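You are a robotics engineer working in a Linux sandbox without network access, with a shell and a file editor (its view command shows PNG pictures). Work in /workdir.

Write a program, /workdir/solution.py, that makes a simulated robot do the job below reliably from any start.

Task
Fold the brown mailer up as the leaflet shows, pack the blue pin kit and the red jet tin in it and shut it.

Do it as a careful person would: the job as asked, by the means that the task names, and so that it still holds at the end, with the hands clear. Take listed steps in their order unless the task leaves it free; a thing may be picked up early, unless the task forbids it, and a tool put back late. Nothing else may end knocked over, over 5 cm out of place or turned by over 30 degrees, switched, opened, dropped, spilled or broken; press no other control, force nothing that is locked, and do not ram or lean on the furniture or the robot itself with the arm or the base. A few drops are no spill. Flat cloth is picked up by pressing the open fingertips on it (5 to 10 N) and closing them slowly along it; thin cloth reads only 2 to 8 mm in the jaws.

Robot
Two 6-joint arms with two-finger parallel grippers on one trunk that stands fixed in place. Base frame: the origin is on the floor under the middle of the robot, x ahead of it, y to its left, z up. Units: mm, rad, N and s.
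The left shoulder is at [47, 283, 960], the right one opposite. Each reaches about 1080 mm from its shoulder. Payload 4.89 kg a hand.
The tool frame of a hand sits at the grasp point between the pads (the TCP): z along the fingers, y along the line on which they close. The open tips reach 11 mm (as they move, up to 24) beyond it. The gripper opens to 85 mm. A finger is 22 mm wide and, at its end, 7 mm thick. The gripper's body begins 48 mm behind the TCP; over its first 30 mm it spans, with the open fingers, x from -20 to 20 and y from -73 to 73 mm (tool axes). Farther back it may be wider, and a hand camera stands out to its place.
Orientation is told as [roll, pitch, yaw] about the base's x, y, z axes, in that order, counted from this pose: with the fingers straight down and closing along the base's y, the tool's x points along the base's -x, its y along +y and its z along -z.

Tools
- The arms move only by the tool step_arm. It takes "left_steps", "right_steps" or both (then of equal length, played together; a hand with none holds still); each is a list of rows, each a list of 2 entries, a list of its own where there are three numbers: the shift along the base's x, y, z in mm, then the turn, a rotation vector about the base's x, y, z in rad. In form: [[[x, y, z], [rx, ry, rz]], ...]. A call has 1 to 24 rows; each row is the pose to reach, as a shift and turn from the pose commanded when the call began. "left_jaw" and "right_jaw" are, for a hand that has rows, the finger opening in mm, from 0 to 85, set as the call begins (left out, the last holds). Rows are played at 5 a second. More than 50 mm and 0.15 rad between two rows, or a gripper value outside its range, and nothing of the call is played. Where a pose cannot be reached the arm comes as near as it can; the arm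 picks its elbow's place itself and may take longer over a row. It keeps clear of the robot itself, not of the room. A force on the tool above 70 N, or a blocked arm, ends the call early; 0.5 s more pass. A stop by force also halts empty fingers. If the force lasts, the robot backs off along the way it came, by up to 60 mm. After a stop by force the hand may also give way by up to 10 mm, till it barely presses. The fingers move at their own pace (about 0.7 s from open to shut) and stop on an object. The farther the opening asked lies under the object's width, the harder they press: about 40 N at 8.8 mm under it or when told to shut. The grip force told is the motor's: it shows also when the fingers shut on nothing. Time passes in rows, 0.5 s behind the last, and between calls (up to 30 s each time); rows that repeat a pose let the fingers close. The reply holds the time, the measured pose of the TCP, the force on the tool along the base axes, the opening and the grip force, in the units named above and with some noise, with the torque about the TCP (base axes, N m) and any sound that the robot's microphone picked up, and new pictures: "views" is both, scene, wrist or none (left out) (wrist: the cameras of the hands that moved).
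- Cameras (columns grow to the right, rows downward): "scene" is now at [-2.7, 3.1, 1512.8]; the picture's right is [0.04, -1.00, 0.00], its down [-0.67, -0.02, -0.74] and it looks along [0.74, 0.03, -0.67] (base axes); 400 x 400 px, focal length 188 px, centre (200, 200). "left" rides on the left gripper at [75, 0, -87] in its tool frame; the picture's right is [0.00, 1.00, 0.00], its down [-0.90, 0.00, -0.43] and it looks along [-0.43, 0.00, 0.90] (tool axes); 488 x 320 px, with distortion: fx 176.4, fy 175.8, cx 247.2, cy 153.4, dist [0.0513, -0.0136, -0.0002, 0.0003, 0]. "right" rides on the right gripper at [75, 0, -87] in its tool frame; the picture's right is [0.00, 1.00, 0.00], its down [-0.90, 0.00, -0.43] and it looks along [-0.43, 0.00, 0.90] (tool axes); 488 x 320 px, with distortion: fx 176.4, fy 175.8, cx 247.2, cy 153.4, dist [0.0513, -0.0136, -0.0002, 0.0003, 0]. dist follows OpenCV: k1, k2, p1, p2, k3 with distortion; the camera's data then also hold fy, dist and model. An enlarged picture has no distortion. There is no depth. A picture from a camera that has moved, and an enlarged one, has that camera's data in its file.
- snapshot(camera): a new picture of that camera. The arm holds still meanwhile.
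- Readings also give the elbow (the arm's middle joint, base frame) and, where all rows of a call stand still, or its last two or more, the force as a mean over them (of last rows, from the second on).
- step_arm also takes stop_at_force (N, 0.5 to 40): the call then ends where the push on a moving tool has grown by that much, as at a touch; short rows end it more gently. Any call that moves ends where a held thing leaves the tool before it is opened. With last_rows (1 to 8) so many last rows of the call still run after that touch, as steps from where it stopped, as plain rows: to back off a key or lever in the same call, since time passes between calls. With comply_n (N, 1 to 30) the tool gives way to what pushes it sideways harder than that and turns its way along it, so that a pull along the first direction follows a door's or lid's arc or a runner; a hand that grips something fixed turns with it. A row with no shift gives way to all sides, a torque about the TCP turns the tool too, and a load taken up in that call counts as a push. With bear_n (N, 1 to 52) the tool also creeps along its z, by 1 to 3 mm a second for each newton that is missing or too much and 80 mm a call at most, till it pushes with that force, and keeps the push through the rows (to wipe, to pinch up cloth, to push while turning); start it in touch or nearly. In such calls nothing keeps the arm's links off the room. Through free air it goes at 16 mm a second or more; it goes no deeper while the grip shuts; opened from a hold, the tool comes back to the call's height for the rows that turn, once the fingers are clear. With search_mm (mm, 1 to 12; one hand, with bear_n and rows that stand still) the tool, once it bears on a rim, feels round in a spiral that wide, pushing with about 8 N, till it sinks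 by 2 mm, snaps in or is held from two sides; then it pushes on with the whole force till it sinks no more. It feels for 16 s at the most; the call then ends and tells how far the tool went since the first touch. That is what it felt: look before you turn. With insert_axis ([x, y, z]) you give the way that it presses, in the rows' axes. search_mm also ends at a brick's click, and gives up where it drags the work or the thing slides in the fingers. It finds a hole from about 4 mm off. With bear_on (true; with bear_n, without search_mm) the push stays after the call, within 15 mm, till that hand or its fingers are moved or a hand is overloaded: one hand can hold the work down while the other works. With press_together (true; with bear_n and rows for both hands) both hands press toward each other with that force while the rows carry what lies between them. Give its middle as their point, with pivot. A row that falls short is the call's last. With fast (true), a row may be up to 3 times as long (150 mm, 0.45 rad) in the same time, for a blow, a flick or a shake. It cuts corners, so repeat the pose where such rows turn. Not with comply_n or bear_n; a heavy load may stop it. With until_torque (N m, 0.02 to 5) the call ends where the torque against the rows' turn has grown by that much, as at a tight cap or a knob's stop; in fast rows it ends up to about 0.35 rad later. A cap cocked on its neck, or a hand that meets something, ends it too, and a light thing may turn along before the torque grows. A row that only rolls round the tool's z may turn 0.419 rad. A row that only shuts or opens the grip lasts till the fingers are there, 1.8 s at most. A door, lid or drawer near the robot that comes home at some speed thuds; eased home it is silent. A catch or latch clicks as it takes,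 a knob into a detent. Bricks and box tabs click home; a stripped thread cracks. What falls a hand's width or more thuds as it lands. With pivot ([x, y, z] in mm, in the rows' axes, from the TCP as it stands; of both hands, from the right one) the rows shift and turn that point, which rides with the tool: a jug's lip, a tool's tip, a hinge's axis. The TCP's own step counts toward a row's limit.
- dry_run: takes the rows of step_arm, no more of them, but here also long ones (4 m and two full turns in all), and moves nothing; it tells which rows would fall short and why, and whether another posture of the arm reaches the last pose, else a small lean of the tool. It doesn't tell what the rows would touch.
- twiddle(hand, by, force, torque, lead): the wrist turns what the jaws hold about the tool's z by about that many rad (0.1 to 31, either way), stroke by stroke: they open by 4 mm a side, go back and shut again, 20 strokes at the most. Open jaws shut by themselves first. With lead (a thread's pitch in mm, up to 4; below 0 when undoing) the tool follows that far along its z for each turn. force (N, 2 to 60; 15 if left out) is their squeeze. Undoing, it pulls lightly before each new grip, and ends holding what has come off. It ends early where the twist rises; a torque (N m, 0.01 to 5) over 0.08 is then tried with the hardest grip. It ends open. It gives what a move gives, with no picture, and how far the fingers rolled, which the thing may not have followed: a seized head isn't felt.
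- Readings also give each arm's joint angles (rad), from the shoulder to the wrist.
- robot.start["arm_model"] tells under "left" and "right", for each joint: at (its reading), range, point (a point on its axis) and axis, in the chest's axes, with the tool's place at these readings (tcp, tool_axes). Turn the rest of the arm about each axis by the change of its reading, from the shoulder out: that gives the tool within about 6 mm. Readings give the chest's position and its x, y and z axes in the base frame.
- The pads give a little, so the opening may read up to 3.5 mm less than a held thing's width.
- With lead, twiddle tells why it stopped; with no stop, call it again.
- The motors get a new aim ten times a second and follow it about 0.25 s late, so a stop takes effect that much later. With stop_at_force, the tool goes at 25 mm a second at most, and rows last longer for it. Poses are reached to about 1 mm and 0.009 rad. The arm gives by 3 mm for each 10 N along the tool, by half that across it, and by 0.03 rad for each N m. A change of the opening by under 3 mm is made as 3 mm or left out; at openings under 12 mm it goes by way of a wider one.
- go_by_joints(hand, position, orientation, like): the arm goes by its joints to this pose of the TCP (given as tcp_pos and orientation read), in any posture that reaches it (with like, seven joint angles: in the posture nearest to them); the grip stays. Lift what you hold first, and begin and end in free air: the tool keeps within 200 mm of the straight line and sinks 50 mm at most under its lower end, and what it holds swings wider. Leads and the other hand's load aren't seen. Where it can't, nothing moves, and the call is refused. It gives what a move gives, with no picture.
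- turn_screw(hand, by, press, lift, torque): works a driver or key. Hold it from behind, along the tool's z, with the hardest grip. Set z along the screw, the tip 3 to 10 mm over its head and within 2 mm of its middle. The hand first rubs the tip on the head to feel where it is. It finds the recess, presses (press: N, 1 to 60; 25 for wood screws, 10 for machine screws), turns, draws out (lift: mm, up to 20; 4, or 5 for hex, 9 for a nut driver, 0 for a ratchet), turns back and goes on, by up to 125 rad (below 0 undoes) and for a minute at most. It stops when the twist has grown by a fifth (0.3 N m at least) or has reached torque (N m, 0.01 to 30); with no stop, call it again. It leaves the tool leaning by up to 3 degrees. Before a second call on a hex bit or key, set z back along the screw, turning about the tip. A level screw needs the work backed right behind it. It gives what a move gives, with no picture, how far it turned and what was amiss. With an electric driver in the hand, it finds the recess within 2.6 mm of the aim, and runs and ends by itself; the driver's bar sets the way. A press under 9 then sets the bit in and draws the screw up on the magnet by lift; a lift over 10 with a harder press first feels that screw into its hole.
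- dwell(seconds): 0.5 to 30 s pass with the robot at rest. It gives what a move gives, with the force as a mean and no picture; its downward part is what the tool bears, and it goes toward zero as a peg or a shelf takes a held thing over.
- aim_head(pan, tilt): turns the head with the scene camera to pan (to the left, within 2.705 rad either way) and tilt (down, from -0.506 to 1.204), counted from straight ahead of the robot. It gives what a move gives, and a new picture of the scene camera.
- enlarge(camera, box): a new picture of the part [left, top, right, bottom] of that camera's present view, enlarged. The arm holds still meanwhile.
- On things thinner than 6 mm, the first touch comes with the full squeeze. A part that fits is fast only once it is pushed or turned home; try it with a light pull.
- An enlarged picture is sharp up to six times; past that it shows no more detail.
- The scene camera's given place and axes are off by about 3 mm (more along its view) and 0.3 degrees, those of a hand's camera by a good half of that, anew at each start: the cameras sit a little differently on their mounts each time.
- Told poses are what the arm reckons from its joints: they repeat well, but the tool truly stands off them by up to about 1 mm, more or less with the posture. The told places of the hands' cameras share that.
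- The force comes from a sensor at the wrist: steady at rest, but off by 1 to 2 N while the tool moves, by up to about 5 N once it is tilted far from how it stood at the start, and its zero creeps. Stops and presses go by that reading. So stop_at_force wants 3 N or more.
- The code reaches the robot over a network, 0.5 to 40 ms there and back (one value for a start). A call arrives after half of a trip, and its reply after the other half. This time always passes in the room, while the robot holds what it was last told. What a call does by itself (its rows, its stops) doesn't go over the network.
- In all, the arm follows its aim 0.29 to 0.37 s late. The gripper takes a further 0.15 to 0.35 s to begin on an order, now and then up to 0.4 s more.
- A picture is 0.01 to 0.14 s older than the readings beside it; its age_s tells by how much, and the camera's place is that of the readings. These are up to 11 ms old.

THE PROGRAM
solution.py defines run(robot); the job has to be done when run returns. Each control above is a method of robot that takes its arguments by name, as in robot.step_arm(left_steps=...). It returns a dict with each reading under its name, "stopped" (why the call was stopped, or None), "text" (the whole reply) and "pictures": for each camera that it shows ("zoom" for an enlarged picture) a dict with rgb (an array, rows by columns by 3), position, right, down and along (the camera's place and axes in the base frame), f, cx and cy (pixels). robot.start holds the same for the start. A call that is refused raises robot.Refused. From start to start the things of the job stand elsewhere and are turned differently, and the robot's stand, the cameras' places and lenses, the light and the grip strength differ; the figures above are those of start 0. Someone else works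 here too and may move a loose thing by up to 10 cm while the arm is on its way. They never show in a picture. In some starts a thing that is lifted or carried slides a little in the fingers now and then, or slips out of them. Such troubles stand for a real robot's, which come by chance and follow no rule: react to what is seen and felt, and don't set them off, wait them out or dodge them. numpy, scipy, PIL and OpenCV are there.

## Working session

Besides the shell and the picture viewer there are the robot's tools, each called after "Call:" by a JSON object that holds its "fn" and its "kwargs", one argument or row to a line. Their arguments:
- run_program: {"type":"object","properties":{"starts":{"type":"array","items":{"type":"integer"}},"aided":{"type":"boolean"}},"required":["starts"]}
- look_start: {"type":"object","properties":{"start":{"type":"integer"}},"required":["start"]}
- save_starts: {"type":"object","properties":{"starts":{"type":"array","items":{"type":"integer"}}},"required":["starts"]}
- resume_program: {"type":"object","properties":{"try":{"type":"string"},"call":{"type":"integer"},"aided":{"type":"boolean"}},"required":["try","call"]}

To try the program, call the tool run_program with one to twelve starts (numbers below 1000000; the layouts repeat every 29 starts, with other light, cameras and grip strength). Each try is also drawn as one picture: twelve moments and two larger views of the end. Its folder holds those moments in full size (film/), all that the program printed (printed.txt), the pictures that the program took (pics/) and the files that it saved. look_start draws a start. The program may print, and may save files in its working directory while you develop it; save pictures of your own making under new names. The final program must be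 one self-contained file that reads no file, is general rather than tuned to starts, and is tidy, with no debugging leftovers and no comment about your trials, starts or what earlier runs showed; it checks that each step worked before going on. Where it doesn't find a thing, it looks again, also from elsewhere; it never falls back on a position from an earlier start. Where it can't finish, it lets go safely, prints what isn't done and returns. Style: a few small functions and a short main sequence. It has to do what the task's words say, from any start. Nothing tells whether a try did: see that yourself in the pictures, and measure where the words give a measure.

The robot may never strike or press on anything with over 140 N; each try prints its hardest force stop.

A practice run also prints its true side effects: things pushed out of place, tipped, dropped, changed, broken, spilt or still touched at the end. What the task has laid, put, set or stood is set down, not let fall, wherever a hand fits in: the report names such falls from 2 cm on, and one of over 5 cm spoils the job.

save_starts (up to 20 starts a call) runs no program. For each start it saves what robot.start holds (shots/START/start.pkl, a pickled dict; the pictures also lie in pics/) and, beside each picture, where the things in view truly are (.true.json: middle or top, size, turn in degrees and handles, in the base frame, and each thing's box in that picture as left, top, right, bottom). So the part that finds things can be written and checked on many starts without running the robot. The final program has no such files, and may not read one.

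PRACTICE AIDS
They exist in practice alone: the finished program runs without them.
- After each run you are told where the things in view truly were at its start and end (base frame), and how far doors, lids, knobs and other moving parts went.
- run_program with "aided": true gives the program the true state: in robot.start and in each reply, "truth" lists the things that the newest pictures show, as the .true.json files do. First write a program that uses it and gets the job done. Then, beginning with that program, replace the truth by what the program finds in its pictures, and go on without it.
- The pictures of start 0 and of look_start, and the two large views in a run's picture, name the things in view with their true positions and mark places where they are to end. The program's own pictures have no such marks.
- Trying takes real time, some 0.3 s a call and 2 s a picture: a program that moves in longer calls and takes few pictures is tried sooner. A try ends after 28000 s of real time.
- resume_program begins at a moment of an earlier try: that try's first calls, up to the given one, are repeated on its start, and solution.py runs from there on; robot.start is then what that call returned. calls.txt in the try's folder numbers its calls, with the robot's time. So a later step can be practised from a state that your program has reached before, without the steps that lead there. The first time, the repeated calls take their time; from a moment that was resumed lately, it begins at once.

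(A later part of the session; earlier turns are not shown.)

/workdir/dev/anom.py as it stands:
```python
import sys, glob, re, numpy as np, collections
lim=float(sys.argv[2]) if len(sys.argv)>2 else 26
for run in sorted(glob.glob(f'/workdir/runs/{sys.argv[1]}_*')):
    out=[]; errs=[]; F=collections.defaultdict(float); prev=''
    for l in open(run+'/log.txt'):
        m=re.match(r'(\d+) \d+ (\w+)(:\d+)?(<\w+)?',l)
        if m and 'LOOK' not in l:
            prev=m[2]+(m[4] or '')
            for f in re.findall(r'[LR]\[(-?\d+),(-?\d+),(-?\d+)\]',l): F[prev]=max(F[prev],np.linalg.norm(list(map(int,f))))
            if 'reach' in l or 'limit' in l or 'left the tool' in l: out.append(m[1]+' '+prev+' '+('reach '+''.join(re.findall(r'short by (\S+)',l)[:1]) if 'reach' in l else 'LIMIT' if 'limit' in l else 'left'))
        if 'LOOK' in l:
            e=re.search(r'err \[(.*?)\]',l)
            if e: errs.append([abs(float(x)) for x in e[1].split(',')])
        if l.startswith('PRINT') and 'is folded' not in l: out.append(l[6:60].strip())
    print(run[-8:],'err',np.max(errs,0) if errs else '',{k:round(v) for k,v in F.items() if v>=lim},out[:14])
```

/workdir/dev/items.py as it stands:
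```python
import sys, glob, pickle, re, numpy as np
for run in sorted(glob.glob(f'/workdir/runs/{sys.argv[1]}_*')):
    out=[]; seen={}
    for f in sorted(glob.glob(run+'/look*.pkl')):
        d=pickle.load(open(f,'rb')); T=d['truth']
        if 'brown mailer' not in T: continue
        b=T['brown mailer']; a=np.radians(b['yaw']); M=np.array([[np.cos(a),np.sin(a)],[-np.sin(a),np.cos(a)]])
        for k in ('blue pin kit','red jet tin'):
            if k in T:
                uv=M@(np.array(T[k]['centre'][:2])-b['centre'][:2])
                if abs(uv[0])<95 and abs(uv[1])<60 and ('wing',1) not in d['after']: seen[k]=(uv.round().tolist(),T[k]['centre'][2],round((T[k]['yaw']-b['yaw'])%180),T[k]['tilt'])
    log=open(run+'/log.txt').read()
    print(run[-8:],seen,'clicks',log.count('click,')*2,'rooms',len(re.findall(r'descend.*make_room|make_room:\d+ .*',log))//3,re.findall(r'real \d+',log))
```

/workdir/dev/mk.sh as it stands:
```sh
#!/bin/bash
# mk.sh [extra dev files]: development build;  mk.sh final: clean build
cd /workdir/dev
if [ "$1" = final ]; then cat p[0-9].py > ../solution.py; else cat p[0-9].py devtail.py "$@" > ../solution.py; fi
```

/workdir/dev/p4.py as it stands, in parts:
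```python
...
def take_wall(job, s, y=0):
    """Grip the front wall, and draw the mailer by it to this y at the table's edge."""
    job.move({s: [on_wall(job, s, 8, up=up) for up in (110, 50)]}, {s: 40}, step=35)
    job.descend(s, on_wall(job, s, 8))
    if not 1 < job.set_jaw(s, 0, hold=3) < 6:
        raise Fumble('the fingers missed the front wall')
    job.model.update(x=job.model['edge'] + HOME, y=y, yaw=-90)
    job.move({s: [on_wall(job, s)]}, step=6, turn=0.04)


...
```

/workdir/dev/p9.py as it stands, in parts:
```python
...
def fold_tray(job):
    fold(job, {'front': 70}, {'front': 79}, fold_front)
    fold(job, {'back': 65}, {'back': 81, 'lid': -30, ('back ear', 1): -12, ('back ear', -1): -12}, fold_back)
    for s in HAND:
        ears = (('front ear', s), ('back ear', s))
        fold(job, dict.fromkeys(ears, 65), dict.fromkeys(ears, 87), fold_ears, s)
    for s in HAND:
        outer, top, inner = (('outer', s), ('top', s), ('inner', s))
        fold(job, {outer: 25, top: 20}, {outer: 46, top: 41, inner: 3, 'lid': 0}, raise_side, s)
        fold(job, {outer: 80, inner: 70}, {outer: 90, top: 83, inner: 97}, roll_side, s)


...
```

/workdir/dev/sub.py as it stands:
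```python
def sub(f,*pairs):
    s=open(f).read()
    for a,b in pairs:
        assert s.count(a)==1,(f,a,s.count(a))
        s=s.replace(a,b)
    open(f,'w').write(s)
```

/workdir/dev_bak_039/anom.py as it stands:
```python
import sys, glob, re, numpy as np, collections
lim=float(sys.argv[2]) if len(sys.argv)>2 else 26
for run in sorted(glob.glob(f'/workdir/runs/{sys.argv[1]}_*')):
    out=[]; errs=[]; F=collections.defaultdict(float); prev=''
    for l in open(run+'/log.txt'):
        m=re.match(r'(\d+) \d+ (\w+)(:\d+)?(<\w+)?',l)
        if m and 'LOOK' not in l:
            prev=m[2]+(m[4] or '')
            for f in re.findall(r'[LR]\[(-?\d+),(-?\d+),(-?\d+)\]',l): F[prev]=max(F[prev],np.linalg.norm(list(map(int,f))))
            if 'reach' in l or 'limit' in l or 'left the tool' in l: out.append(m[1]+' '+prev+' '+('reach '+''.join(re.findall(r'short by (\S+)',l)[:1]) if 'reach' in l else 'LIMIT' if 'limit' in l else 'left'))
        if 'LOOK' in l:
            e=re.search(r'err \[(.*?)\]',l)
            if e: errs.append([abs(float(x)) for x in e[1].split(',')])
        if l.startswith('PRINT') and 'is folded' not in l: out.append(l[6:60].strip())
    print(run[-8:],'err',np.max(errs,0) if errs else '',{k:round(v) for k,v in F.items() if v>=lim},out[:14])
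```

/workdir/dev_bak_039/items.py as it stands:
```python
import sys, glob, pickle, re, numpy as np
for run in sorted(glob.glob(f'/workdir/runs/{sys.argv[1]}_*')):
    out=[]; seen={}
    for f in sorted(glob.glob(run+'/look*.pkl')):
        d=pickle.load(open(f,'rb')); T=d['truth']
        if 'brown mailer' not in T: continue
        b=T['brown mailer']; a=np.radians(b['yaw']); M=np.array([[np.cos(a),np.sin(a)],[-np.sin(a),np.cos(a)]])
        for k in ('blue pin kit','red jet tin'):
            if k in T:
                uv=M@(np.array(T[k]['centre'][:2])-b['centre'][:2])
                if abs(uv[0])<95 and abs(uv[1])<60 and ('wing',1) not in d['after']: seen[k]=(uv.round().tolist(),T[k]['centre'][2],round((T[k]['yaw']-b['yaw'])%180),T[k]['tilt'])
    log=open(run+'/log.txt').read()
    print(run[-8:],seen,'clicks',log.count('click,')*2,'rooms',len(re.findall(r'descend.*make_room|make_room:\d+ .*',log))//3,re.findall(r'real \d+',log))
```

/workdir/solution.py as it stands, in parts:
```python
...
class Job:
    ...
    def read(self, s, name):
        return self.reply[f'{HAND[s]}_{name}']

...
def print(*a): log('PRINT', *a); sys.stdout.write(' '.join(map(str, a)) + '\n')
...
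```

Call:
{"fn": "run_program", "kwargs": {
  "starts": [233,236,240,243,247,252],
  "aided": true
}}

```text
start 233: the program ran to its end; ended at 732 s after 353 calls; force stops 0; side effects: none; picture: runs/046_start233/film.png
truly, at the start (base frame, mm): brown mailer middle [690.0, 134.0, 741.0], turned -68.0 degrees; blue pin kit middle [723.0, 493.0, 749.0], turned 49.0 degrees; brown mailer inside top [694.0, 136.0, 743.0], turned -68.0 degrees; red jet tin middle [665.0, -147.0, 749.0], turned -102.0 degrees; brown mailer left inner wall middle [616.0, 319.0, 741.0], turned to 0.0 degrees (shut 90.0, open 0.0); brown mailer left wall top middle [629.0, 287.0, 741.0], turned to 0.0 degrees (shut 90.0, open 0.0); brown mailer left front ear middle [565.0, 213.0, 741.0], turned to -0.0 degrees (shut 90.0, open 0.0); brown mailer left outer wall middle [642.0, 255.0, 741.0], turned to -0.0 degrees (shut 90.0, open 0.0); brown mailer left back ear middle [726.0, 278.0, 741.0], turned to 0.0 degrees (shut 90.0, open 0.0); brown mailer right front ear middle [654.0, -10.0, 741.0], turned to -0.0 degrees (shut 90.0, open 0.0); brown mailer front wall middle [609.0, 101.0, 741.0], turned to 0.0 degrees (shut 90.0, open 0.0); brown mailer right wall top middle [752.0, -19.0, 741.0], turned to 0.0 degrees (shut 90.0, open 0.0); brown mailer right inner wall middle [764.0, -51.0, 741.0], turned to 0.0 degrees (shut 90.0, open 0.0); brown mailer right outer wall middle [739.0, 13.0, 741.0], turned to -0.0 degrees (shut 90.0, open 0.0); brown mailer left lid wing middle [812.0, 301.0, 741.0], turned to 0.0 degrees (shut 90.0, open 0.0); brown mailer back wall middle [772.0, 167.0, 741.0], turned to -0.0 degrees (shut 90.0, open 0.0)
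truly, at the end (base frame, mm): brown mailer right wall top middle [620.0, -97.0, 805.0], turned to 80.9 degrees (shut 90.0, open 0.0); brown mailer left wall top middle [622.0, 93.0, 805.0], turned to 85.3 degrees (shut 90.0, open 0.0); brown mailer right outer wall middle [620.0, -100.0, 773.0], turned to 89.6 degrees (shut 90.0, open 0.0); brown mailer left outer wall middle [622.0, 97.0, 773.0], turned to 89.6 degrees (shut 90.0, open 0.0); brown mailer left lid wing middle [623.0, 84.0, 780.0], turned to 91.4 degrees (shut 90.0, open 0.0); brown mailer right inner wall middle [620.0, -93.0, 775.0], turned to 98.4 degrees (shut 90.0, open 0.0); brown mailer left inner wall middle [622.0, 89.0, 774.0], turned to 94.0 degrees (shut 90.0, open 0.0); brown mailer lid middle [621.0, -2.0, 803.0], turned to 90.8 degrees (shut 90.0, open 0.0); brown mailer back wall middle [677.0, -3.0, 773.0], turned to 91.0 degrees (shut 90.0, open 0.0); brown mailer tuck flap middle [567.0, -1.0, 773.0], turned to 88.9 degrees (shut 90.0, open 0.0); brown mailer front wall middle [564.0, -1.0, 773.0], turned to 89.3 degrees (shut 90.0, open 0.0)
truly, parts that move: brown mailer left inner wall turns from 90 (shut) to 0 (open) degrees: 0 at the start, 0 to 106.2 on the way, 94 at the end; brown mailer left wall top turns from 90 (shut) to 0 (open) degrees: 0 at the start, 0 to 98.1 on the way, 85.3 at the end; brown mailer left front ear turns from 90 (shut) to 0 (open) degrees: -0 at the start, -1.5 to 152.6 on the way, 89.5 at the end; brown mailer left outer wall turns from 90 (shut) to 0 (open) degrees: -0 at the start, -0 to 90.4 on the way, 89.6 at the end; brown mailer left back ear turns from 90 (shut) to 0 (open) degrees: 0 at the start, -15.8 to 151.1 on the way, 89.5 at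 the end; brown mailer right front ear turns from 90 (shut) to 0 (open) degrees: -0 at the start, -0 to 152.4 on the way, 89.5 at the end; brown mailer front wall turns from 90 (shut) to 0 (open) degrees: 0 at the start, 0 to 131.1 on the way, 89.3 at the end; brown mailer right wall top turns from 90 (shut) to 0 (open) degrees: 0 at the start, -0.4 to 90.4 on the way, 80.9 at the end
The mailer is folded, packed and shut.

start 236: the program ran to its end; ended at 721 s after 337 calls; force stops 0; side effects: none; picture: runs/046_start236/film.png
truly, at the start (base frame, mm): brown mailer middle [754.0, 87.0, 741.0], turned -132.0 degrees; blue pin kit middle [723.0, 360.0, 749.0], turned -162.0 degrees; brown mailer inside top [757.0, 84.0, 743.0], turned -132.0 degrees; red jet tin middle [829.0, -353.0, 749.0], turned 71.0 degrees; brown mailer right inner wall middle [622.0, -63.0, 741.0], turned to 0.0 degrees (shut 90.0, open 0.0); brown mailer front wall middle [688.0, 145.0, 741.0], turned to 0.0 degrees (shut 90.0, open 0.0); brown mailer right wall top middle [645.0, -37.0, 741.0], turned to 0.0 degrees (shut 90.0, open 0.0); brown mailer right back ear middle [739.0, -61.0, 741.0], turned to 0.0 degrees (shut 90.0, open 0.0); brown mailer right front ear middle [610.0, 54.0, 741.0], turned to -0.0 degrees (shut 90.0, open 0.0); brown mailer left front ear middle [769.0, 234.0, 741.0], turned to -0.0 degrees (shut 90.0, open 0.0); brown mailer right lid wing middle [812.0, -112.0, 741.0], turned to 0.0 degrees (shut 90.0, open 0.0); brown mailer right outer wall middle [668.0, -11.0, 741.0], turned to -0.0 degrees (shut 90.0, open 0.0); brown mailer left outer wall middle [840.0, 184.0, 741.0], turned to -0.0 degrees (shut 90.0, open 0.0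); brown mailer left wall top middle [863.0, 210.0, 741.0], turned to 0.0 degrees (shut 90.0, open 0.0); brown mailer back wall middle [820.0, 28.0, 741.0], turned to -0.0 degrees (shut 90.0, open 0.0); brown mailer lid middle [885.0, -29.0, 741.0], turned to -0.0 degrees (shut 90.0, open 0.0)
truly, at the end (base frame, mm): brown mailer left wall top middle [676.0, 94.0, 805.0], turned to 83.0 degrees (shut 90.0, open 0.0); brown mailer right wall top middle [673.0, -97.0, 805.0], turned to 82.5 degrees (shut 90.0, open 0.0); brown mailer left outer wall middle [676.0, 97.0, 773.0], turned to 89.6 degrees (shut 90.0, open 0.0); brown mailer right outer wall middle [673.0, -100.0, 773.0], turned to 89.6 degrees (shut 90.0, open 0.0); brown mailer left inner wall middle [676.0, 90.0, 774.0], turned to 96.3 degrees (shut 90.0, open 0.0); brown mailer right lid wing middle [674.0, -88.0, 779.0], turned to 92.0 degrees (shut 90.0, open 0.0); brown mailer right inner wall middle [673.0, -93.0, 774.0], turned to 96.8 degrees (shut 90.0, open 0.0); brown mailer lid middle [675.0, -2.0, 802.0], turned to 90.9 degrees (shut 90.0, open 0.0); brown mailer back wall middle [730.0, -2.0, 773.0], turned to 91.2 degrees (shut 90.0, open 0.0); brown mailer tuck flap middle [620.0, -1.0, 772.0], turned to 88.7 degrees (shut 90.0, open 0.0); brown mailer front wall middle [617.0, -1.0, 773.0], turned to 89.2 degrees (shut 90.0, open 0.0)
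truly, parts that move: brown mailer right inner wall turns from 90 (shut) to 0 (open) degrees: 0 at the start, 0 to 107.1 on the way, 96.8 at the end; brown mailer front wall turns from 90 (shut) to 0 (open) degrees: 0 at the start, 0 to 133.5 on the way, 89.2 at the end; brown mailer right wall top turns from 90 (shut) to 0 (open) degrees: 0 at the start, 0 to 98.1 on the way, 82.5 at the end; brown mailer right back ear turns from 90 (shut) to 0 (open) degrees: 0 at the start, -24.1 to 153.9 on the way, 89.5 at the end; brown mailer right front ear turns from 90 (shut) to 0 (open) degrees: -0 at the start, -0.1 to 149.3 on the way, 89.5 at the end; brown mailer left front ear turns from 90 (shut) to 0 (open) degrees: -0 at the start, -1.5 to 150.5 on the way, 89.5 at the end; brown mailer right lid wing turns from 90 (shut) to 0 (open) degrees: 0 at the start, 0 to 158.8 on the way, 92 at the end; brown mailer right outer wall turns from 90 (shut) to 0 (open) degrees: -0 at the start, -0 to 90.4 on the way, 89.6 at the end
The mailer is folded, packed and shut.

start 240: the program ran to its end; ended at 690 s after 325 calls; force stops 0; side effects: none; picture: runs/046_start240/film.png
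truly, at the start (base frame, mm): brown mailer middle [676.0, -23.0, 741.0], turned -68.0 degrees; blue pin kit middle [752.0, 308.0, 749.0], turned -116.0 degrees; brown mailer inside top [680.0, -22.0, 743.0], turned -68.0 degrees; red jet tin middle [854.0, -295.0, 749.0], turned 26.0 degrees; brown mailer left inner wall middle [602.0, 162.0, 741.0], turned to 0.0 degrees (shut 90.0, open 0.0); brown mailer left wall top middle [615.0, 130.0, 741.0], turned to 0.0 degrees (shut 90.0, open 0.0); brown mailer left outer wall middle [627.0, 98.0, 741.0], turned to -0.0 degrees (shut 90.0, open 0.0); brown mailer right front ear middle [640.0, -167.0, 741.0], turned to -0.0 degrees (shut 90.0, open 0.0); brown mailer left back ear middle [712.0, 121.0, 741.0], turned to 0.0 degrees (shut 90.0, open 0.0); brown mailer right inner wall middle [750.0, -208.0, 741.0], turned to 0.0 degrees (shut 90.0, open 0.0); brown mailer right wall top middle [737.0, -176.0, 741.0], turned to 0.0 degrees (shut 90.0, open 0.0); brown mailer left front ear middle [551.0, 56.0, 741.0], turned to -0.0 degrees (shut 90.0, open 0.0); brown mailer right outer wall middle [724.0, -144.0, 741.0], turned to -0.0 degrees (shut 90.0, open 0.0); brown mailer left lid wing middle [797.0, 144.0, 741.0], turned to 0.0 degrees (shut 90.0, open 0.0); brown mailer back wall middle [758.0, 10.0, 741.0], turned to -0.0 degrees (shut 90.0, open 0.0); brown mailer front wall middle [594.0, -56.0, 741.0], turned to 0.0 degrees (shut 90.0, open 0.0)
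truly, at the end (base frame, mm): brown mailer right wall top middle [625.0, -98.0, 805.0], turned to 85.2 degrees (shut 90.0, open 0.0); brown mailer left wall top middle [628.0, 92.0, 805.0], turned to 81.3 degrees (shut 90.0, open 0.0); brown mailer right outer wall middle [625.0, -101.0, 773.0], turned to 89.6 degrees (shut 90.0, open 0.0); brown mailer left outer wall middle [628.0, 96.0, 773.0], turned to 89.6 degrees (shut 90.0, open 0.0); brown mailer right lid wing middle [626.0, -89.0, 779.0], turned to 91.5 degrees (shut 90.0, open 0.0); brown mailer right inner wall middle [625.0, -94.0, 774.0], turned to 94.2 degrees (shut 90.0, open 0.0); brown mailer left inner wall middle [628.0, 89.0, 775.0], turned to 98.0 degrees (shut 90.0, open 0.0); brown mailer lid middle [627.0, -3.0, 802.0], turned to 91.1 degrees (shut 90.0, open 0.0); brown mailer front wall middle [570.0, -2.0, 773.0], turned to 89.3 degrees (shut 90.0, open 0.0)
truly, parts that move: brown mailer left inner wall turns from 90 (shut) to 0 (open) degrees: 0 at the start, 0 to 107.1 on the way, 98 at the end; brown mailer left wall top turns from 90 (shut) to 0 (open) degrees: 0 at the start, 0 to 98.2 on the way, 81.3 at the end; brown mailer left outer wall turns from 90 (shut) to 0 (open) degrees: -0 at the start, -0 to 90.4 on the way, 89.6 at the end; brown mailer right front ear turns from 90 (shut) to 0 (open) degrees: -0 at the start, -0 to 150.6 on the way, 89.5 at the end; brown mailer left back ear turns from 90 (shut) to 0 (open) degrees: 0 at the start, -16 to 153 on the way, 89.5 at the end; brown mailer right inner wall turns from 90 (shut) to 0 (open) degrees: 0 at the start, -0.1 to 102.9 on the way, 94.2 at the end; brown mailer right wall top turns from 90 (shut) to 0 (open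) degrees: 0 at the start, -0.1 to 95.3 on the way, 85.2 at the end; brown mailer left front ear turns from 90 (shut) to 0 (open) degrees: -0 at the start, -1.5 to 148.4 on the way, 89.5 at the end
The mailer is folded, packed and shut.

start 243: the program ran to its end; ended at 690 s after 317 calls; force stops 0; side effects: none; picture: runs/046_start243/film.png
truly, at the start (base frame, mm): brown mailer middle [739.0, 25.0, 741.0], turned -84.0 degrees; blue pin kit middle [758.0, 481.0, 749.0], turned 148.0 degrees; brown mailer inside top [743.0, 25.0, 743.0], turned -84.0 degrees; red jet tin middle [732.0, -283.0, 749.0], turned 40.0 degrees; brown mailer right front ear middle [665.0, -104.0, 741.0], turned to -0.0 degrees (shut 90.0, open 0.0); brown mailer left inner wall middle [717.0, 223.0, 741.0], turned to 0.0 degrees (shut 90.0, open 0.0); brown mailer left wall top middle [721.0, 189.0, 741.0], turned to 0.0 degrees (shut 90.0, open 0.0); brown mailer front wall middle [652.0, 15.0, 741.0], turned to 0.0 degrees (shut 90.0, open 0.0); brown mailer left front ear middle [640.0, 135.0, 741.0], turned to -0.0 degrees (shut 90.0, open 0.0); brown mailer left outer wall middle [725.0, 154.0, 741.0], turned to -0.0 degrees (shut 90.0, open 0.0); brown mailer right outer wall middle [753.0, -105.0, 741.0], turned to -0.0 degrees (shut 90.0, open 0.0); brown mailer right wall top middle [756.0, -139.0, 741.0], turned to 0.0 degrees (shut 90.0, open 0.0); brown mailer right inner wall middle [760.0, -173.0, 741.0], turned to 0.0 degrees (shut 90.0, open 0.0); brown mailer left back ear middle [812.0, 153.0, 741.0], turned to 0.0 degrees (shut 90.0, open 0.0); brown mailer right back ear middle [838.0, -85.0, 741.0], turned to 0.0 degrees (shut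 90.0, open 0.0); brown mailer left lid wing middle [901.0, 153.0, 741.0], turned to 0.0 degrees (shut 90.0, open 0.0)
truly, at the end (base frame, mm): brown mailer right wall top middle [624.0, -100.0, 805.0], turned to 81.1 degrees (shut 90.0, open 0.0); brown mailer left wall top middle [624.0, 90.0, 805.0], turned to 85.7 degrees (shut 90.0, open 0.0); brown mailer right outer wall middle [624.0, -104.0, 773.0], turned to 89.6 degrees (shut 90.0, open 0.0); brown mailer left outer wall middle [624.0, 93.0, 773.0], turned to 89.6 degrees (shut 90.0, open 0.0); brown mailer right inner wall middle [624.0, -96.0, 775.0], turned to 98.2 degrees (shut 90.0, open 0.0); brown mailer left lid wing middle [625.0, 82.0, 779.0], turned to 91.1 degrees (shut 90.0, open 0.0); brown mailer left inner wall middle [624.0, 86.0, 774.0], turned to 93.6 degrees (shut 90.0, open 0.0); brown mailer lid middle [624.0, -5.0, 802.0], turned to 91.0 degrees (shut 90.0, open 0.0); brown mailer tuck flap middle [570.0, -5.0, 772.0], turned to 88.6 degrees (shut 90.0, open 0.0); brown mailer front wall middle [567.0, -5.0, 773.0], turned to 89.2 degrees (shut 90.0, open 0.0)
truly, parts that move: brown mailer right front ear turns from 90 (shut) to 0 (open) degrees: -0 at the start, -0 to 152.4 on the way, 89.5 at the end; brown mailer left inner wall turns from 90 (shut) to 0 (open) degrees: 0 at the start, 0 to 100.7 on the way, 93.6 at the end; brown mailer left wall top turns from 90 (shut) to 0 (open) degrees: 0 at the start, 0 to 98.1 on the way, 85.7 at the end; brown mailer front wall turns from 90 (shut) to 0 (open) degrees: 0 at the start, 0 to 132.2 on the way, 89.2 at the end; brown mailer left front ear turns from 90 (shut) to 0 (open) degrees: -0 at the start, -1.5 to 149.2 on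 the way, 89.5 at the end; brown mailer left outer wall turns from 90 (shut) to 0 (open) degrees: -0 at the start, -0 to 90.4 on the way, 89.6 at the end; brown mailer right outer wall turns from 90 (shut) to 0 (open) degrees: -0 at the start, -0 to 90.4 on the way, 89.6 at the end; brown mailer right wall top turns from 90 (shut) to 0 (open) degrees: 0 at the start, -0.1 to 94 on the way, 81.1 at the end
The mailer is folded, packed and shut.

start 247: the program ran to its end; ended at 727 s after 353 calls; force stops 0; side effects: none; picture: runs/046_start247/film.png
truly, at the start (base frame, mm): brown mailer middle [702.0, -99.0, 741.0], turned -64.0 degrees; blue pin kit middle [639.0, 346.0, 749.0], turned 146.0 degrees; brown mailer inside top [706.0, -97.0, 743.0], turned -64.0 degrees; red jet tin middle [679.0, -390.0, 749.0], turned 49.0 degrees; brown mailer left inner wall middle [615.0, 80.0, 741.0], turned to 0.0 degrees (shut 90.0, open 0.0); brown mailer right front ear middle [677.0, -245.0, 741.0], turned to -0.0 degrees (shut 90.0, open 0.0); brown mailer left wall top middle [630.0, 49.0, 741.0], turned to 0.0 degrees (shut 90.0, open 0.0); brown mailer right inner wall middle [789.0, -278.0, 741.0], turned to 0.0 degrees (shut 90.0, open 0.0); brown mailer right wall top middle [774.0, -247.0, 741.0], turned to 0.0 degrees (shut 90.0, open 0.0); brown mailer right outer wall middle [759.0, -216.0, 741.0], turned to -0.0 degrees (shut 90.0, open 0.0); brown mailer left outer wall middle [645.0, 18.0, 741.0], turned to -0.0 degrees (shut 90.0, open 0.0); brown mailer left back ear middle [728.0, 47.0, 741.0], turned to 0.0 degrees (shut 90.0, open 0.0); brown mailer front wall middle [623.0, -137.0, 741.0], turned to 0.0 degrees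 (shut 90.0, open 0.0); brown mailer left front ear middle [572.0, -29.0, 741.0], turned to -0.0 degrees (shut 90.0, open 0.0); brown mailer left lid wing middle [811.0, 77.0, 741.0], turned to 0.0 degrees (shut 90.0, open 0.0); brown mailer right back ear middle [833.0, -169.0, 741.0], turned to 0.0 degrees (shut 90.0, open 0.0)
truly, at the end (base frame, mm): brown mailer left wall top middle [622.0, 95.0, 805.0], turned to 83.8 degrees (shut 90.0, open 0.0); brown mailer right wall top middle [617.0, -95.0, 805.0], turned to 85.8 degrees (shut 90.0, open 0.0); brown mailer left outer wall middle [622.0, 98.0, 773.0], turned to 89.6 degrees (shut 90.0, open 0.0); brown mailer right outer wall middle [616.0, -98.0, 773.0], turned to 89.6 degrees (shut 90.0, open 0.0); brown mailer left inner wall middle [622.0, 91.0, 774.0], turned to 95.5 degrees (shut 90.0, open 0.0); brown mailer right inner wall middle [617.0, -91.0, 774.0], turned to 93.5 degrees (shut 90.0, open 0.0); brown mailer lid middle [620.0, 0.0, 802.0], turned to 91.2 degrees (shut 90.0, open 0.0); brown mailer back wall middle [675.0, -2.0, 773.0], turned to 91.2 degrees (shut 90.0, open 0.0); brown mailer tuck flap middle [565.0, 2.0, 772.0], turned to 88.4 degrees (shut 90.0, open 0.0); brown mailer front wall middle [562.0, 2.0, 773.0], turned to 89.2 degrees (shut 90.0, open 0.0)
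truly, parts that move: brown mailer left inner wall turns from 90 (shut) to 0 (open) degrees: 0 at the start, 0 to 106.2 on the way, 95.5 at the end; brown mailer right front ear turns from 90 (shut) to 0 (open) degrees: -0 at the start, -0 to 149.1 on the way, 89.5 at the end; brown mailer left wall top turns from 90 (shut) to 0 (open) degrees: 0 at the start, 0 to 98.9 on the way, 83.8 at the end; brown mailer right inner wall turns from 90 (shut) to 0 (open) degrees: 0 at the start, 0 to 101.8 on the way, 93.5 at the end; brown mailer right wall top turns from 90 (shut) to 0 (open) degrees: 0 at the start, 0 to 97.2 on the way, 85.8 at the end; brown mailer right outer wall turns from 90 (shut) to 0 (open) degrees: -0 at the start, -0 to 90.4 on the way, 89.6 at the end; brown mailer left outer wall turns from 90 (shut) to 0 (open) degrees: -0 at the start, -0 to 90.4 on the way, 89.6 at the end; brown mailer left back ear turns from 90 (shut) to 0 (open) degrees: 0 at the start, -14 to 154.6 on the way, 89.5 at the end
The mailer is folded, packed and shut.

start 252: the program ran to its end; ended at 707 s after 335 calls; force stops 0; side effects: none; picture: runs/046_start252/film.png
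truly, at the start (base frame, mm): brown mailer middle [764.0, 25.0, 741.0], turned -49.0 degrees; blue pin kit middle [712.0, 298.0, 749.0], turned -46.0 degrees; brown mailer inside top [767.0, 28.0, 743.0], turned -49.0 degrees; red jet tin middle [765.0, -345.0, 749.0], turned 175.0 degrees; brown mailer left inner wall middle [635.0, 177.0, 741.0], turned to 0.0 degrees (shut 90.0, open 0.0); brown mailer left wall top middle [657.0, 151.0, 741.0], turned to 0.0 degrees (shut 90.0, open 0.0); brown mailer right front ear middle [777.0, -122.0, 741.0], turned to -0.0 degrees (shut 90.0, open 0.0); brown mailer left outer wall middle [680.0, 124.0, 741.0], turned to -0.0 degrees (shut 90.0, open 0.0); brown mailer front wall middle [698.0, -32.0, 741.0], turned to 0.0 degrees (shut 90.0, open 0.0); brown mailer left front ear middle [621.0, 60.0, 741.0], turned to -0.0 degrees (shut 90.0, open 0.0); brown mailer left back ear middle [752.0, 173.0, 741.0], turned to 0.0 degrees (shut 90.0, open 0.0); brown mailer left lid wing middle [826.0, 223.0, 741.0], turned to 0.0 degrees (shut 90.0, open 0.0); brown mailer right outer wall middle [849.0, -73.0, 741.0], turned to -0.0 degrees (shut 90.0, open 0.0); brown mailer right wall top middle [872.0, -100.0, 741.0], turned to 0.0 degrees (shut 90.0, open 0.0); brown mailer back wall middle [831.0, 83.0, 741.0], turned to -0.0 degrees (shut 90.0, open 0.0); brown mailer right inner wall middle [894.0, -126.0, 741.0], turned to 0.0 degrees (shut 90.0, open 0.0)
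truly, at the end (base frame, mm): brown mailer left wall top middle [628.0, 95.0, 805.0], turned to 83.4 degrees (shut 90.0, open 0.0); brown mailer right wall top middle [628.0, -96.0, 805.0], turned to 84.5 degrees (shut 90.0, open 0.0); brown mailer right outer wall middle [628.0, -99.0, 773.0], turned to 89.6 degrees (shut 90.0, open 0.0); brown mailer left outer wall middle [628.0, 98.0, 773.0], turned to 89.6 degrees (shut 90.0, open 0.0); brown mailer left lid wing middle [629.0, 86.0, 779.0], turned to 91.1 degrees (shut 90.0, open 0.0); brown mailer left inner wall middle [628.0, 91.0, 774.0], turned to 96.0 degrees (shut 90.0, open 0.0); brown mailer right inner wall middle [628.0, -92.0, 774.0], turned to 94.8 degrees (shut 90.0, open 0.0); brown mailer lid middle [628.0, 0.0, 802.0], turned to 91.2 degrees (shut 90.0, open 0.0); brown mailer back wall middle [684.0, -1.0, 773.0], turned to 91.2 degrees (shut 90.0, open 0.0); brown mailer front wall middle [571.0, 0.0, 773.0], turned to 89.2 degrees (shut 90.0, open 0.0)
truly, parts that move: brown mailer left inner wall turns from 90 (shut) to 0 (open) degrees: 0 at the start, 0 to 107.3 on the way, 96 at the end; brown mailer left wall top turns from 90 (shut) to 0 (open) degrees: 0 at the start, 0 to 98.2 on the way, 83.4 at the end; brown mailer right front ear turns from 90 (shut) to 0 (open) degrees: -0 at the start, -0.1 to 151.4 on the way, 89.5 at the end; brown mailer left outer wall turns from 90 (shut) to 0 (open) degrees: -0 at the start, -0 to 90.4 on the way, 89.6 at the end; brown mailer front wall turns from 90 (shut) to 0 (open) degrees: 0 at the start, 0 to 133.9 on the way, 89.2 at the end; brown mailer left front ear turns from 90 (shut) to 0 (open) degrees: -0 at the start, -1.4 to 151.8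 on the way, 89.5 at the end; brown mailer left back ear turns from 90 (shut) to 0 (open) degrees: 0 at the start, -14.4 to 154.8 on the way, 89.5 at the end; brown mailer left lid wing turns from 90 (shut) to 0 (open) degrees: 0 at the start, -1.7 to 157.2 on the way, 91.1 at the end
The mailer is folded, packed and shut.
```

```bash
cd /workdir/dev && python3 items.py 046; python3 anom.py 046; grep -h -o "FR=[0-9]*/[78][0-9]" ../runs/046*/log.txt | sort | uniq -c | sort -k2 | tr '\n' ' '
```

```text
start233 {'blue pin kit': ([-50.0, 4.0], 752.0, 87, 0), 'red jet tin': ([18.0, 1.0], 752.0, 155, 0)} clicks 4 rooms 1 ['real 1346']
start236 {'blue pin kit': ([-47.0, 2.0], 752.0, 88, 0), 'red jet tin': ([20.0, 4.0], 752.0, 168, 0)} clicks 4 rooms 1 ['real 1243']
start240 {'blue pin kit': ([-49.0, 5.0], 752.0, 87, 0), 'red jet tin': ([18.0, 2.0], 752.0, 117, 0)} clicks 4 rooms 1 ['real 1260']
start243 {'blue pin kit': ([-50.0, 4.0], 752.0, 88, 0), 'red jet tin': ([17.0, -0.0], 752.0, 146, 0)} clicks 4 rooms 1 ['real 1273']
start247 {'blue pin kit': ([-46.0, 1.0], 752.0, 88, 0), 'red jet tin': ([22.0, 3.0], 752.0, 146, 0)} clicks 4 rooms 1 ['real 1300']
start252 {'blue pin kit': ([-48.0, 5.0], 752.0, 88, 0), 'red jet tin': ([20.0, 4.0], 752.0, 90, 0)} clicks 4 rooms 1 ['real 1213']
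start233 err [2.1 1.6 0.7] {'fold_back': 40, 'wait<fold_back': 39} []
start236 err [2.2 0.9 0.5] {'fold_back': 39, 'wait<fold_back': 38} ['330 shut left']
start240 err [1.8 2.2 0.4] {'fold_back': 39, 'wait<fold_back': 39} ['136 roll_side left']
start243 err [1.  3.9 0.4] {'fold_back': 32, 'wait<fold_back': 31} ['131 roll_side left', '133 roll_side left']
start247 err [1.5 2.6 0.6] {'fold_back': 30, 'wait<fold_back': 29} ['346 shut left']
start252 err [2.2 1.  0.7] {'fold_back': 32, 'wait<fold_back': 30} []
      1 FR=57/89       1 FR=58/89       1 FR=59/89       1 FR=64/89       1 FR=69/71       2 FR=70/71       1 FR=70/72       1 FR=71/70       1 FR=71/71       1 FR=72/70       1 FR=73/70       1 FR=73/73       2 FR=74/76       1 FR=74/77       1 FR=75/73       3 FR=75/76       2 FR=75/77       1 FR=76/77       1 FR=77/78       1 FR=78/76       2 FR=78/78       1 FR=79/76       1 FR=79/77       1 FR=79/78       1 FR=79/79       1 FR=80/78       1 FR=80/79       1 FR=90/89       1 FR=95/89       1 FR=96/89 
```

```bash
cd /workdir/runs; for r in 046*; do echo $r $(grep LOOK $r/log.txt | grep -o "FR=[0-9]*/[0-9]*" | sed 's/FR=//' | tr '\n' ' '); done; for r in 039_start9[0-3]; do echo $r $(grep LOOK $r/log.txt | grep -o "FR=[0-9]*/[0-9]*" | sed 's/FR=//' | tr '\n' ' '); done; r=$(grep -l "FR=57/89" 046*/log.txt); grep LOOK $r | sed -E 's/ +/ /g' | cut -c1-120
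```

```text
046_start233 79/77 75/76 70/69 73/70 78/76 79/76 86/90 92/90 92/90 93/90 94/90 94/90 95/90 96/90 96/90 96/89
046_start236 79/79 74/76 70/71 71/71 75/77 78/90 79/90 72/90 68/90 64/90 63/90 61/90 58/90 57/90 57/89
046_start240 78/78 74/76 69/71 70/71 75/77 85/90 83/90 77/90 72/90 68/90 66/90 64/90 64/90 64/90 64/89
046_start243 79/78 75/76 71/69 71/70 74/77 71/90 66/90 62/90 61/90 60/90 60/90 59/90 58/90 59/90 59/89
046_start247 78/78 75/76 70/72 72/70 76/77 76/90 71/90 62/90 60/90 58/90 58/90 58/90 58/90 59/90 58/89
046_start252 80/79 77/78 73/73 75/73 80/78 90/89 95/90 94/90 93/90 94/90 94/90 95/90 96/90 94/90 95/89
039_start90 86/85 87/82 83/75 80/75 84/83 92/90 96/90 94/90 94/90 94/90 95/90 95/90 95/90 95/90 95/89
039_start91 85/85 87/82 82/75 78/75 82/83 86/90 96/90 94/90 94/90 95/90 94/90 95/90 95/90 95/90 96/89
039_start92 88/86 90/83 84/75 79/76 84/83 92/90 97/90 93/90 93/90 94/90 94/90 94/90 95/90 95/90 95/89
039_start93 85/85 87/81 83/74 78/74 81/82 91/90 97/90 93/90 94/90 94/90 94/90 95/90 95/90 95/90 96/89
6 LOOK [169.8,87.1,-41.6] m409 cpu0 err [0.8,0.1,0.4]
23 LOOK [153.2,86.7,-41.6] m389 cpu0 err [1.2,-0.3,0.4]
36 LOOK [81.7,-0.4,-1.0] m344 cpu0 err [1.7,-0.4,-0.0]
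52 LOOK [83.2,-0.6,0.1] m423 cpu1 err [1.2,0.4,0.1] FR=79/79
80 LOOK [85.4,2.2,-1.1] m382 cpu1 err [1.4,0.2,-0.1] FR=74/76 BA=83/83 LI=-29/-29 rbe=-11/-11 lbe=-16/-16
97 LOOK [85.8,2.2,-1.2] m402 cpu1 err [1.8,0.2,-0.2] FR=70/71 BA=74/74 LI=-29/-29 rfe=88/87 rbe=92/91 lbe=-16/-16
114 LOOK [86.3,2.0,-1.1] m408 cpu1 err [1.3,-0.0,-0.1] FR=71/71 BA=74/73 LI=-29/-29 rfe=88/87 rbe=92/91 lfe=87/88 lbe=91
135 LOOK [76.1,-0.5,-0.5] m363 cpu1 err [1.1,-0.5,-0.5] FR=75/77 BA=83/82 LI=0/0 rfe=88/87 rbe=92/90 ro=46/47 rt=41/41 r
168 LOOK [75.1,0.9,-0.3] m369 cpu1 err [1.1,0.9,-0.3] FR=78/90 BA=88/88 LI=-0/-0 rfe=88/90 rbe=92/90 ro=89/90 rt=81/82 r
185 LOOK [76.6,0.8,-0.1] m354 cpu1 err [0.6,0.8,-0.1] FR=79/90 BA=89/88 LI=-1/-1 rfe=88/90 rbe=92/90 ro=89/90 rt=81/82 r
218 LOOK [76.1,-0.4,-0.0] m345 cpu1 err [1.1,0.6,-0.0] FR=72/90 BA=90/90 LI=2/1 rfe=88/90 rbe=92/90 ro=89/90 rt=81/82 ri
237 LOOK [76.1,-0.7,-0.0] m349 cpu1 err [1.1,0.3,-0.0] FR=68/90 BA=90/90 LI=2/1 rfe=88/90 rbe=92/90 ro=89/90 rt=81/82 ri
250 LOOK [76.6,-0.9,-0.2] m350 cpu1 err [1.6,0.1,-0.2] FR=64/90 BA=89/90 LI=-3/-4 rfe=88/90 rbe=92/90 ro=89/90 rt=81/82 
270 LOOK [76.3,-1.1,-0.2] m353 cpu1 err [1.3,-0.1,-0.2] FR=63/90 BA=89/90 LI=-2/-4 rfe=88/90 rbe=92/90 ro=89/90 rt=81/82
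286 LOOK [74.7,-0.7,-0.5] m362 cpu1 err [0.7,0.3,-0.5] FR=61/90 BA=89/90 LI=-0/-2 rfe=88/90 rbe=92/90 rw=93/92 ro=89/90 
300 LOOK [72.4,-0.6,-0.7] m370 cpu1 err [1.4,0.4,0.3] FR=58/90 BA=90/90 LI=-2/-3 rfe=88/90 rbe=92/90 rw=93/92 ro=89/90 r
316 LOOK [73.3,-1.1,-0.7] m363 cpu1 err [0.3,-0.1,0.3] FR=57/90 BA=89/90 LI=0/-0 FL=51/50 rfe=88/90 rbe=92/90 rw=93/92 r
337 LOOK [74.2,-1.4,-0.9] m344 cpu1 err [2.2,0.6,0.1] FR=57/89 BA=91/91 LI=86/91 FL=88/89 rfe=88/90 rbe=92/90 rw=93/92 r
```

```bash
cd /workdir/dev && python3 - <<'E'
from sub import sub
sub('p4.py',("for up in (110, 50)]}, {s: 40}, step=35)","for up in (110, 50)]}, {s: 50}, step=35)"))
sub('p9.py',("{outer: 90, top: 83, inner: 97}, roll_side","{outer: 90, top: 83, inner: 97, 'front': 90}, roll_side"))
E
./mk.sh; python3 mock2.py all 0 2>&1 | grep -v "^low" | tail -12 | cut -c1-200; ./mk.sh final; cd ..; awk 'length>120{print FILENAME": "FNR": "length}' solution.py; python3 - <<'E'
import ast,re
src=open('/workdir/solution.py').read(); t=ast.parse(src)
names=[n.name for n in ast.walk(t) if isinstance(n,(ast.FunctionDef,ast.ClassDef))]
print([n for n in names if len(re.findall(r'\b'+n+r'\b',src))<2])
print(sorted(((n.end_lineno-n.lineno+1,n.name) for n in ast.walk(t) if isinstance(n,ast.FunctionDef)),reverse=True)[:6])
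E
grep -n "#" solution.py | cut -c1-150
```

```text
0 118 take_wall:596<raise_side:702 | card=-1 right pad front row3
0 131 set_jaw:378<take_wall:593 | card=-1 right link front row1
0 132 take_wall:596<roll_side:722 | card=-1 right pad front row3
0 166 set_down:499<pack:787 | card=-1 left pad base row0
0 173 pin:578<hold_tray:753 | card=-1 left pad ('top', -1) row3
0 176 make_room:763<attempt:873 | card=5 right pad base row3
0 186 set_down:499<pack:787 | card=-1 right pad base row0
0 213 pin:578<hold_tray:753 | card=-1 left pad ('top', -1) row3
0 225 pin:578<hold_tray:753 | card=-1 left pad ('top', -1) row3
0 226 shut:852<attempt:873 | reach=-4 right row8 [ 0.3  1.2  0.   1.1  1.5 -1.2]; elbow=3 right
0 227 shut:853<attempt:873 | elbow=28 right
0 calls 238 time 23 677 
['run']
[(30, 'slide_blank'), (30, 'fold_back'), (24, 'shut'), (24, 'roll_side'), (23, 'raise_side'), (23, 'contour_errors')]
20:HOME = 75.0  # from the table's edge to the middle of the base, so that the front wall overhangs
23:# The blank, as panel: (parent, hinge, outline). A hinge (a, 0) is the line u = a, and (0, b) is v = b.
44:# How far each camera's shift (mm) and tilt may be off what the robot tells.
48:# Points on the outside of the shut fingers, from their tip, in the tool's axes.
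78:# ---------------------------------------------------------------------------------------- pictures
79:# A model is a dict of the mailer's place and fold angles, the x of the table's front edge,
80:# and the corrections to the cameras' mounts.
263:# ------------------------------------------------------------------------------------------ moving
264:# A pose is the TCP's position and the tool's axes in the base frame.
354:            # Card that shifts between the fingers and a row missed by under 10 mm end a call, but do no harm.
400:# ----------------------------------------------------------------------------------------- looking
460:# --------------------------------------------------------------------------------- moving the items
503:# ------------------------------------------------------------------------- bringing the blank round
566:    # The fingertips bear lightly on the table, or the card would slip under them.
572:# ---------------------------------------------------------------------------------- folding the tray
618:    job.move({1: [push(a) for a in (*angles, 132, 135, 138)]})  # any farther, and its ears meet the side flaps
627:    swing = ramp(job.model['edge'], [605, 665], [0, 12])  # the wrist turns toward the robot to reach a far lid
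647:    for angle in range(130, 178, 8):  # slowly, because the ears meet the side flaps
730:    # Leaning out again lifts the tabs over the base while the jaws close.
741:# ----------------------------------------------------------------------------------------- packing
791:# ---------------------------------------------------------------------------------------- shutting
792:# Here the lid's angle is counted from shut (0) to upright (90), and the flap's from straight.
867:# ------------------------------------------------------------------------------------ the sequence
```

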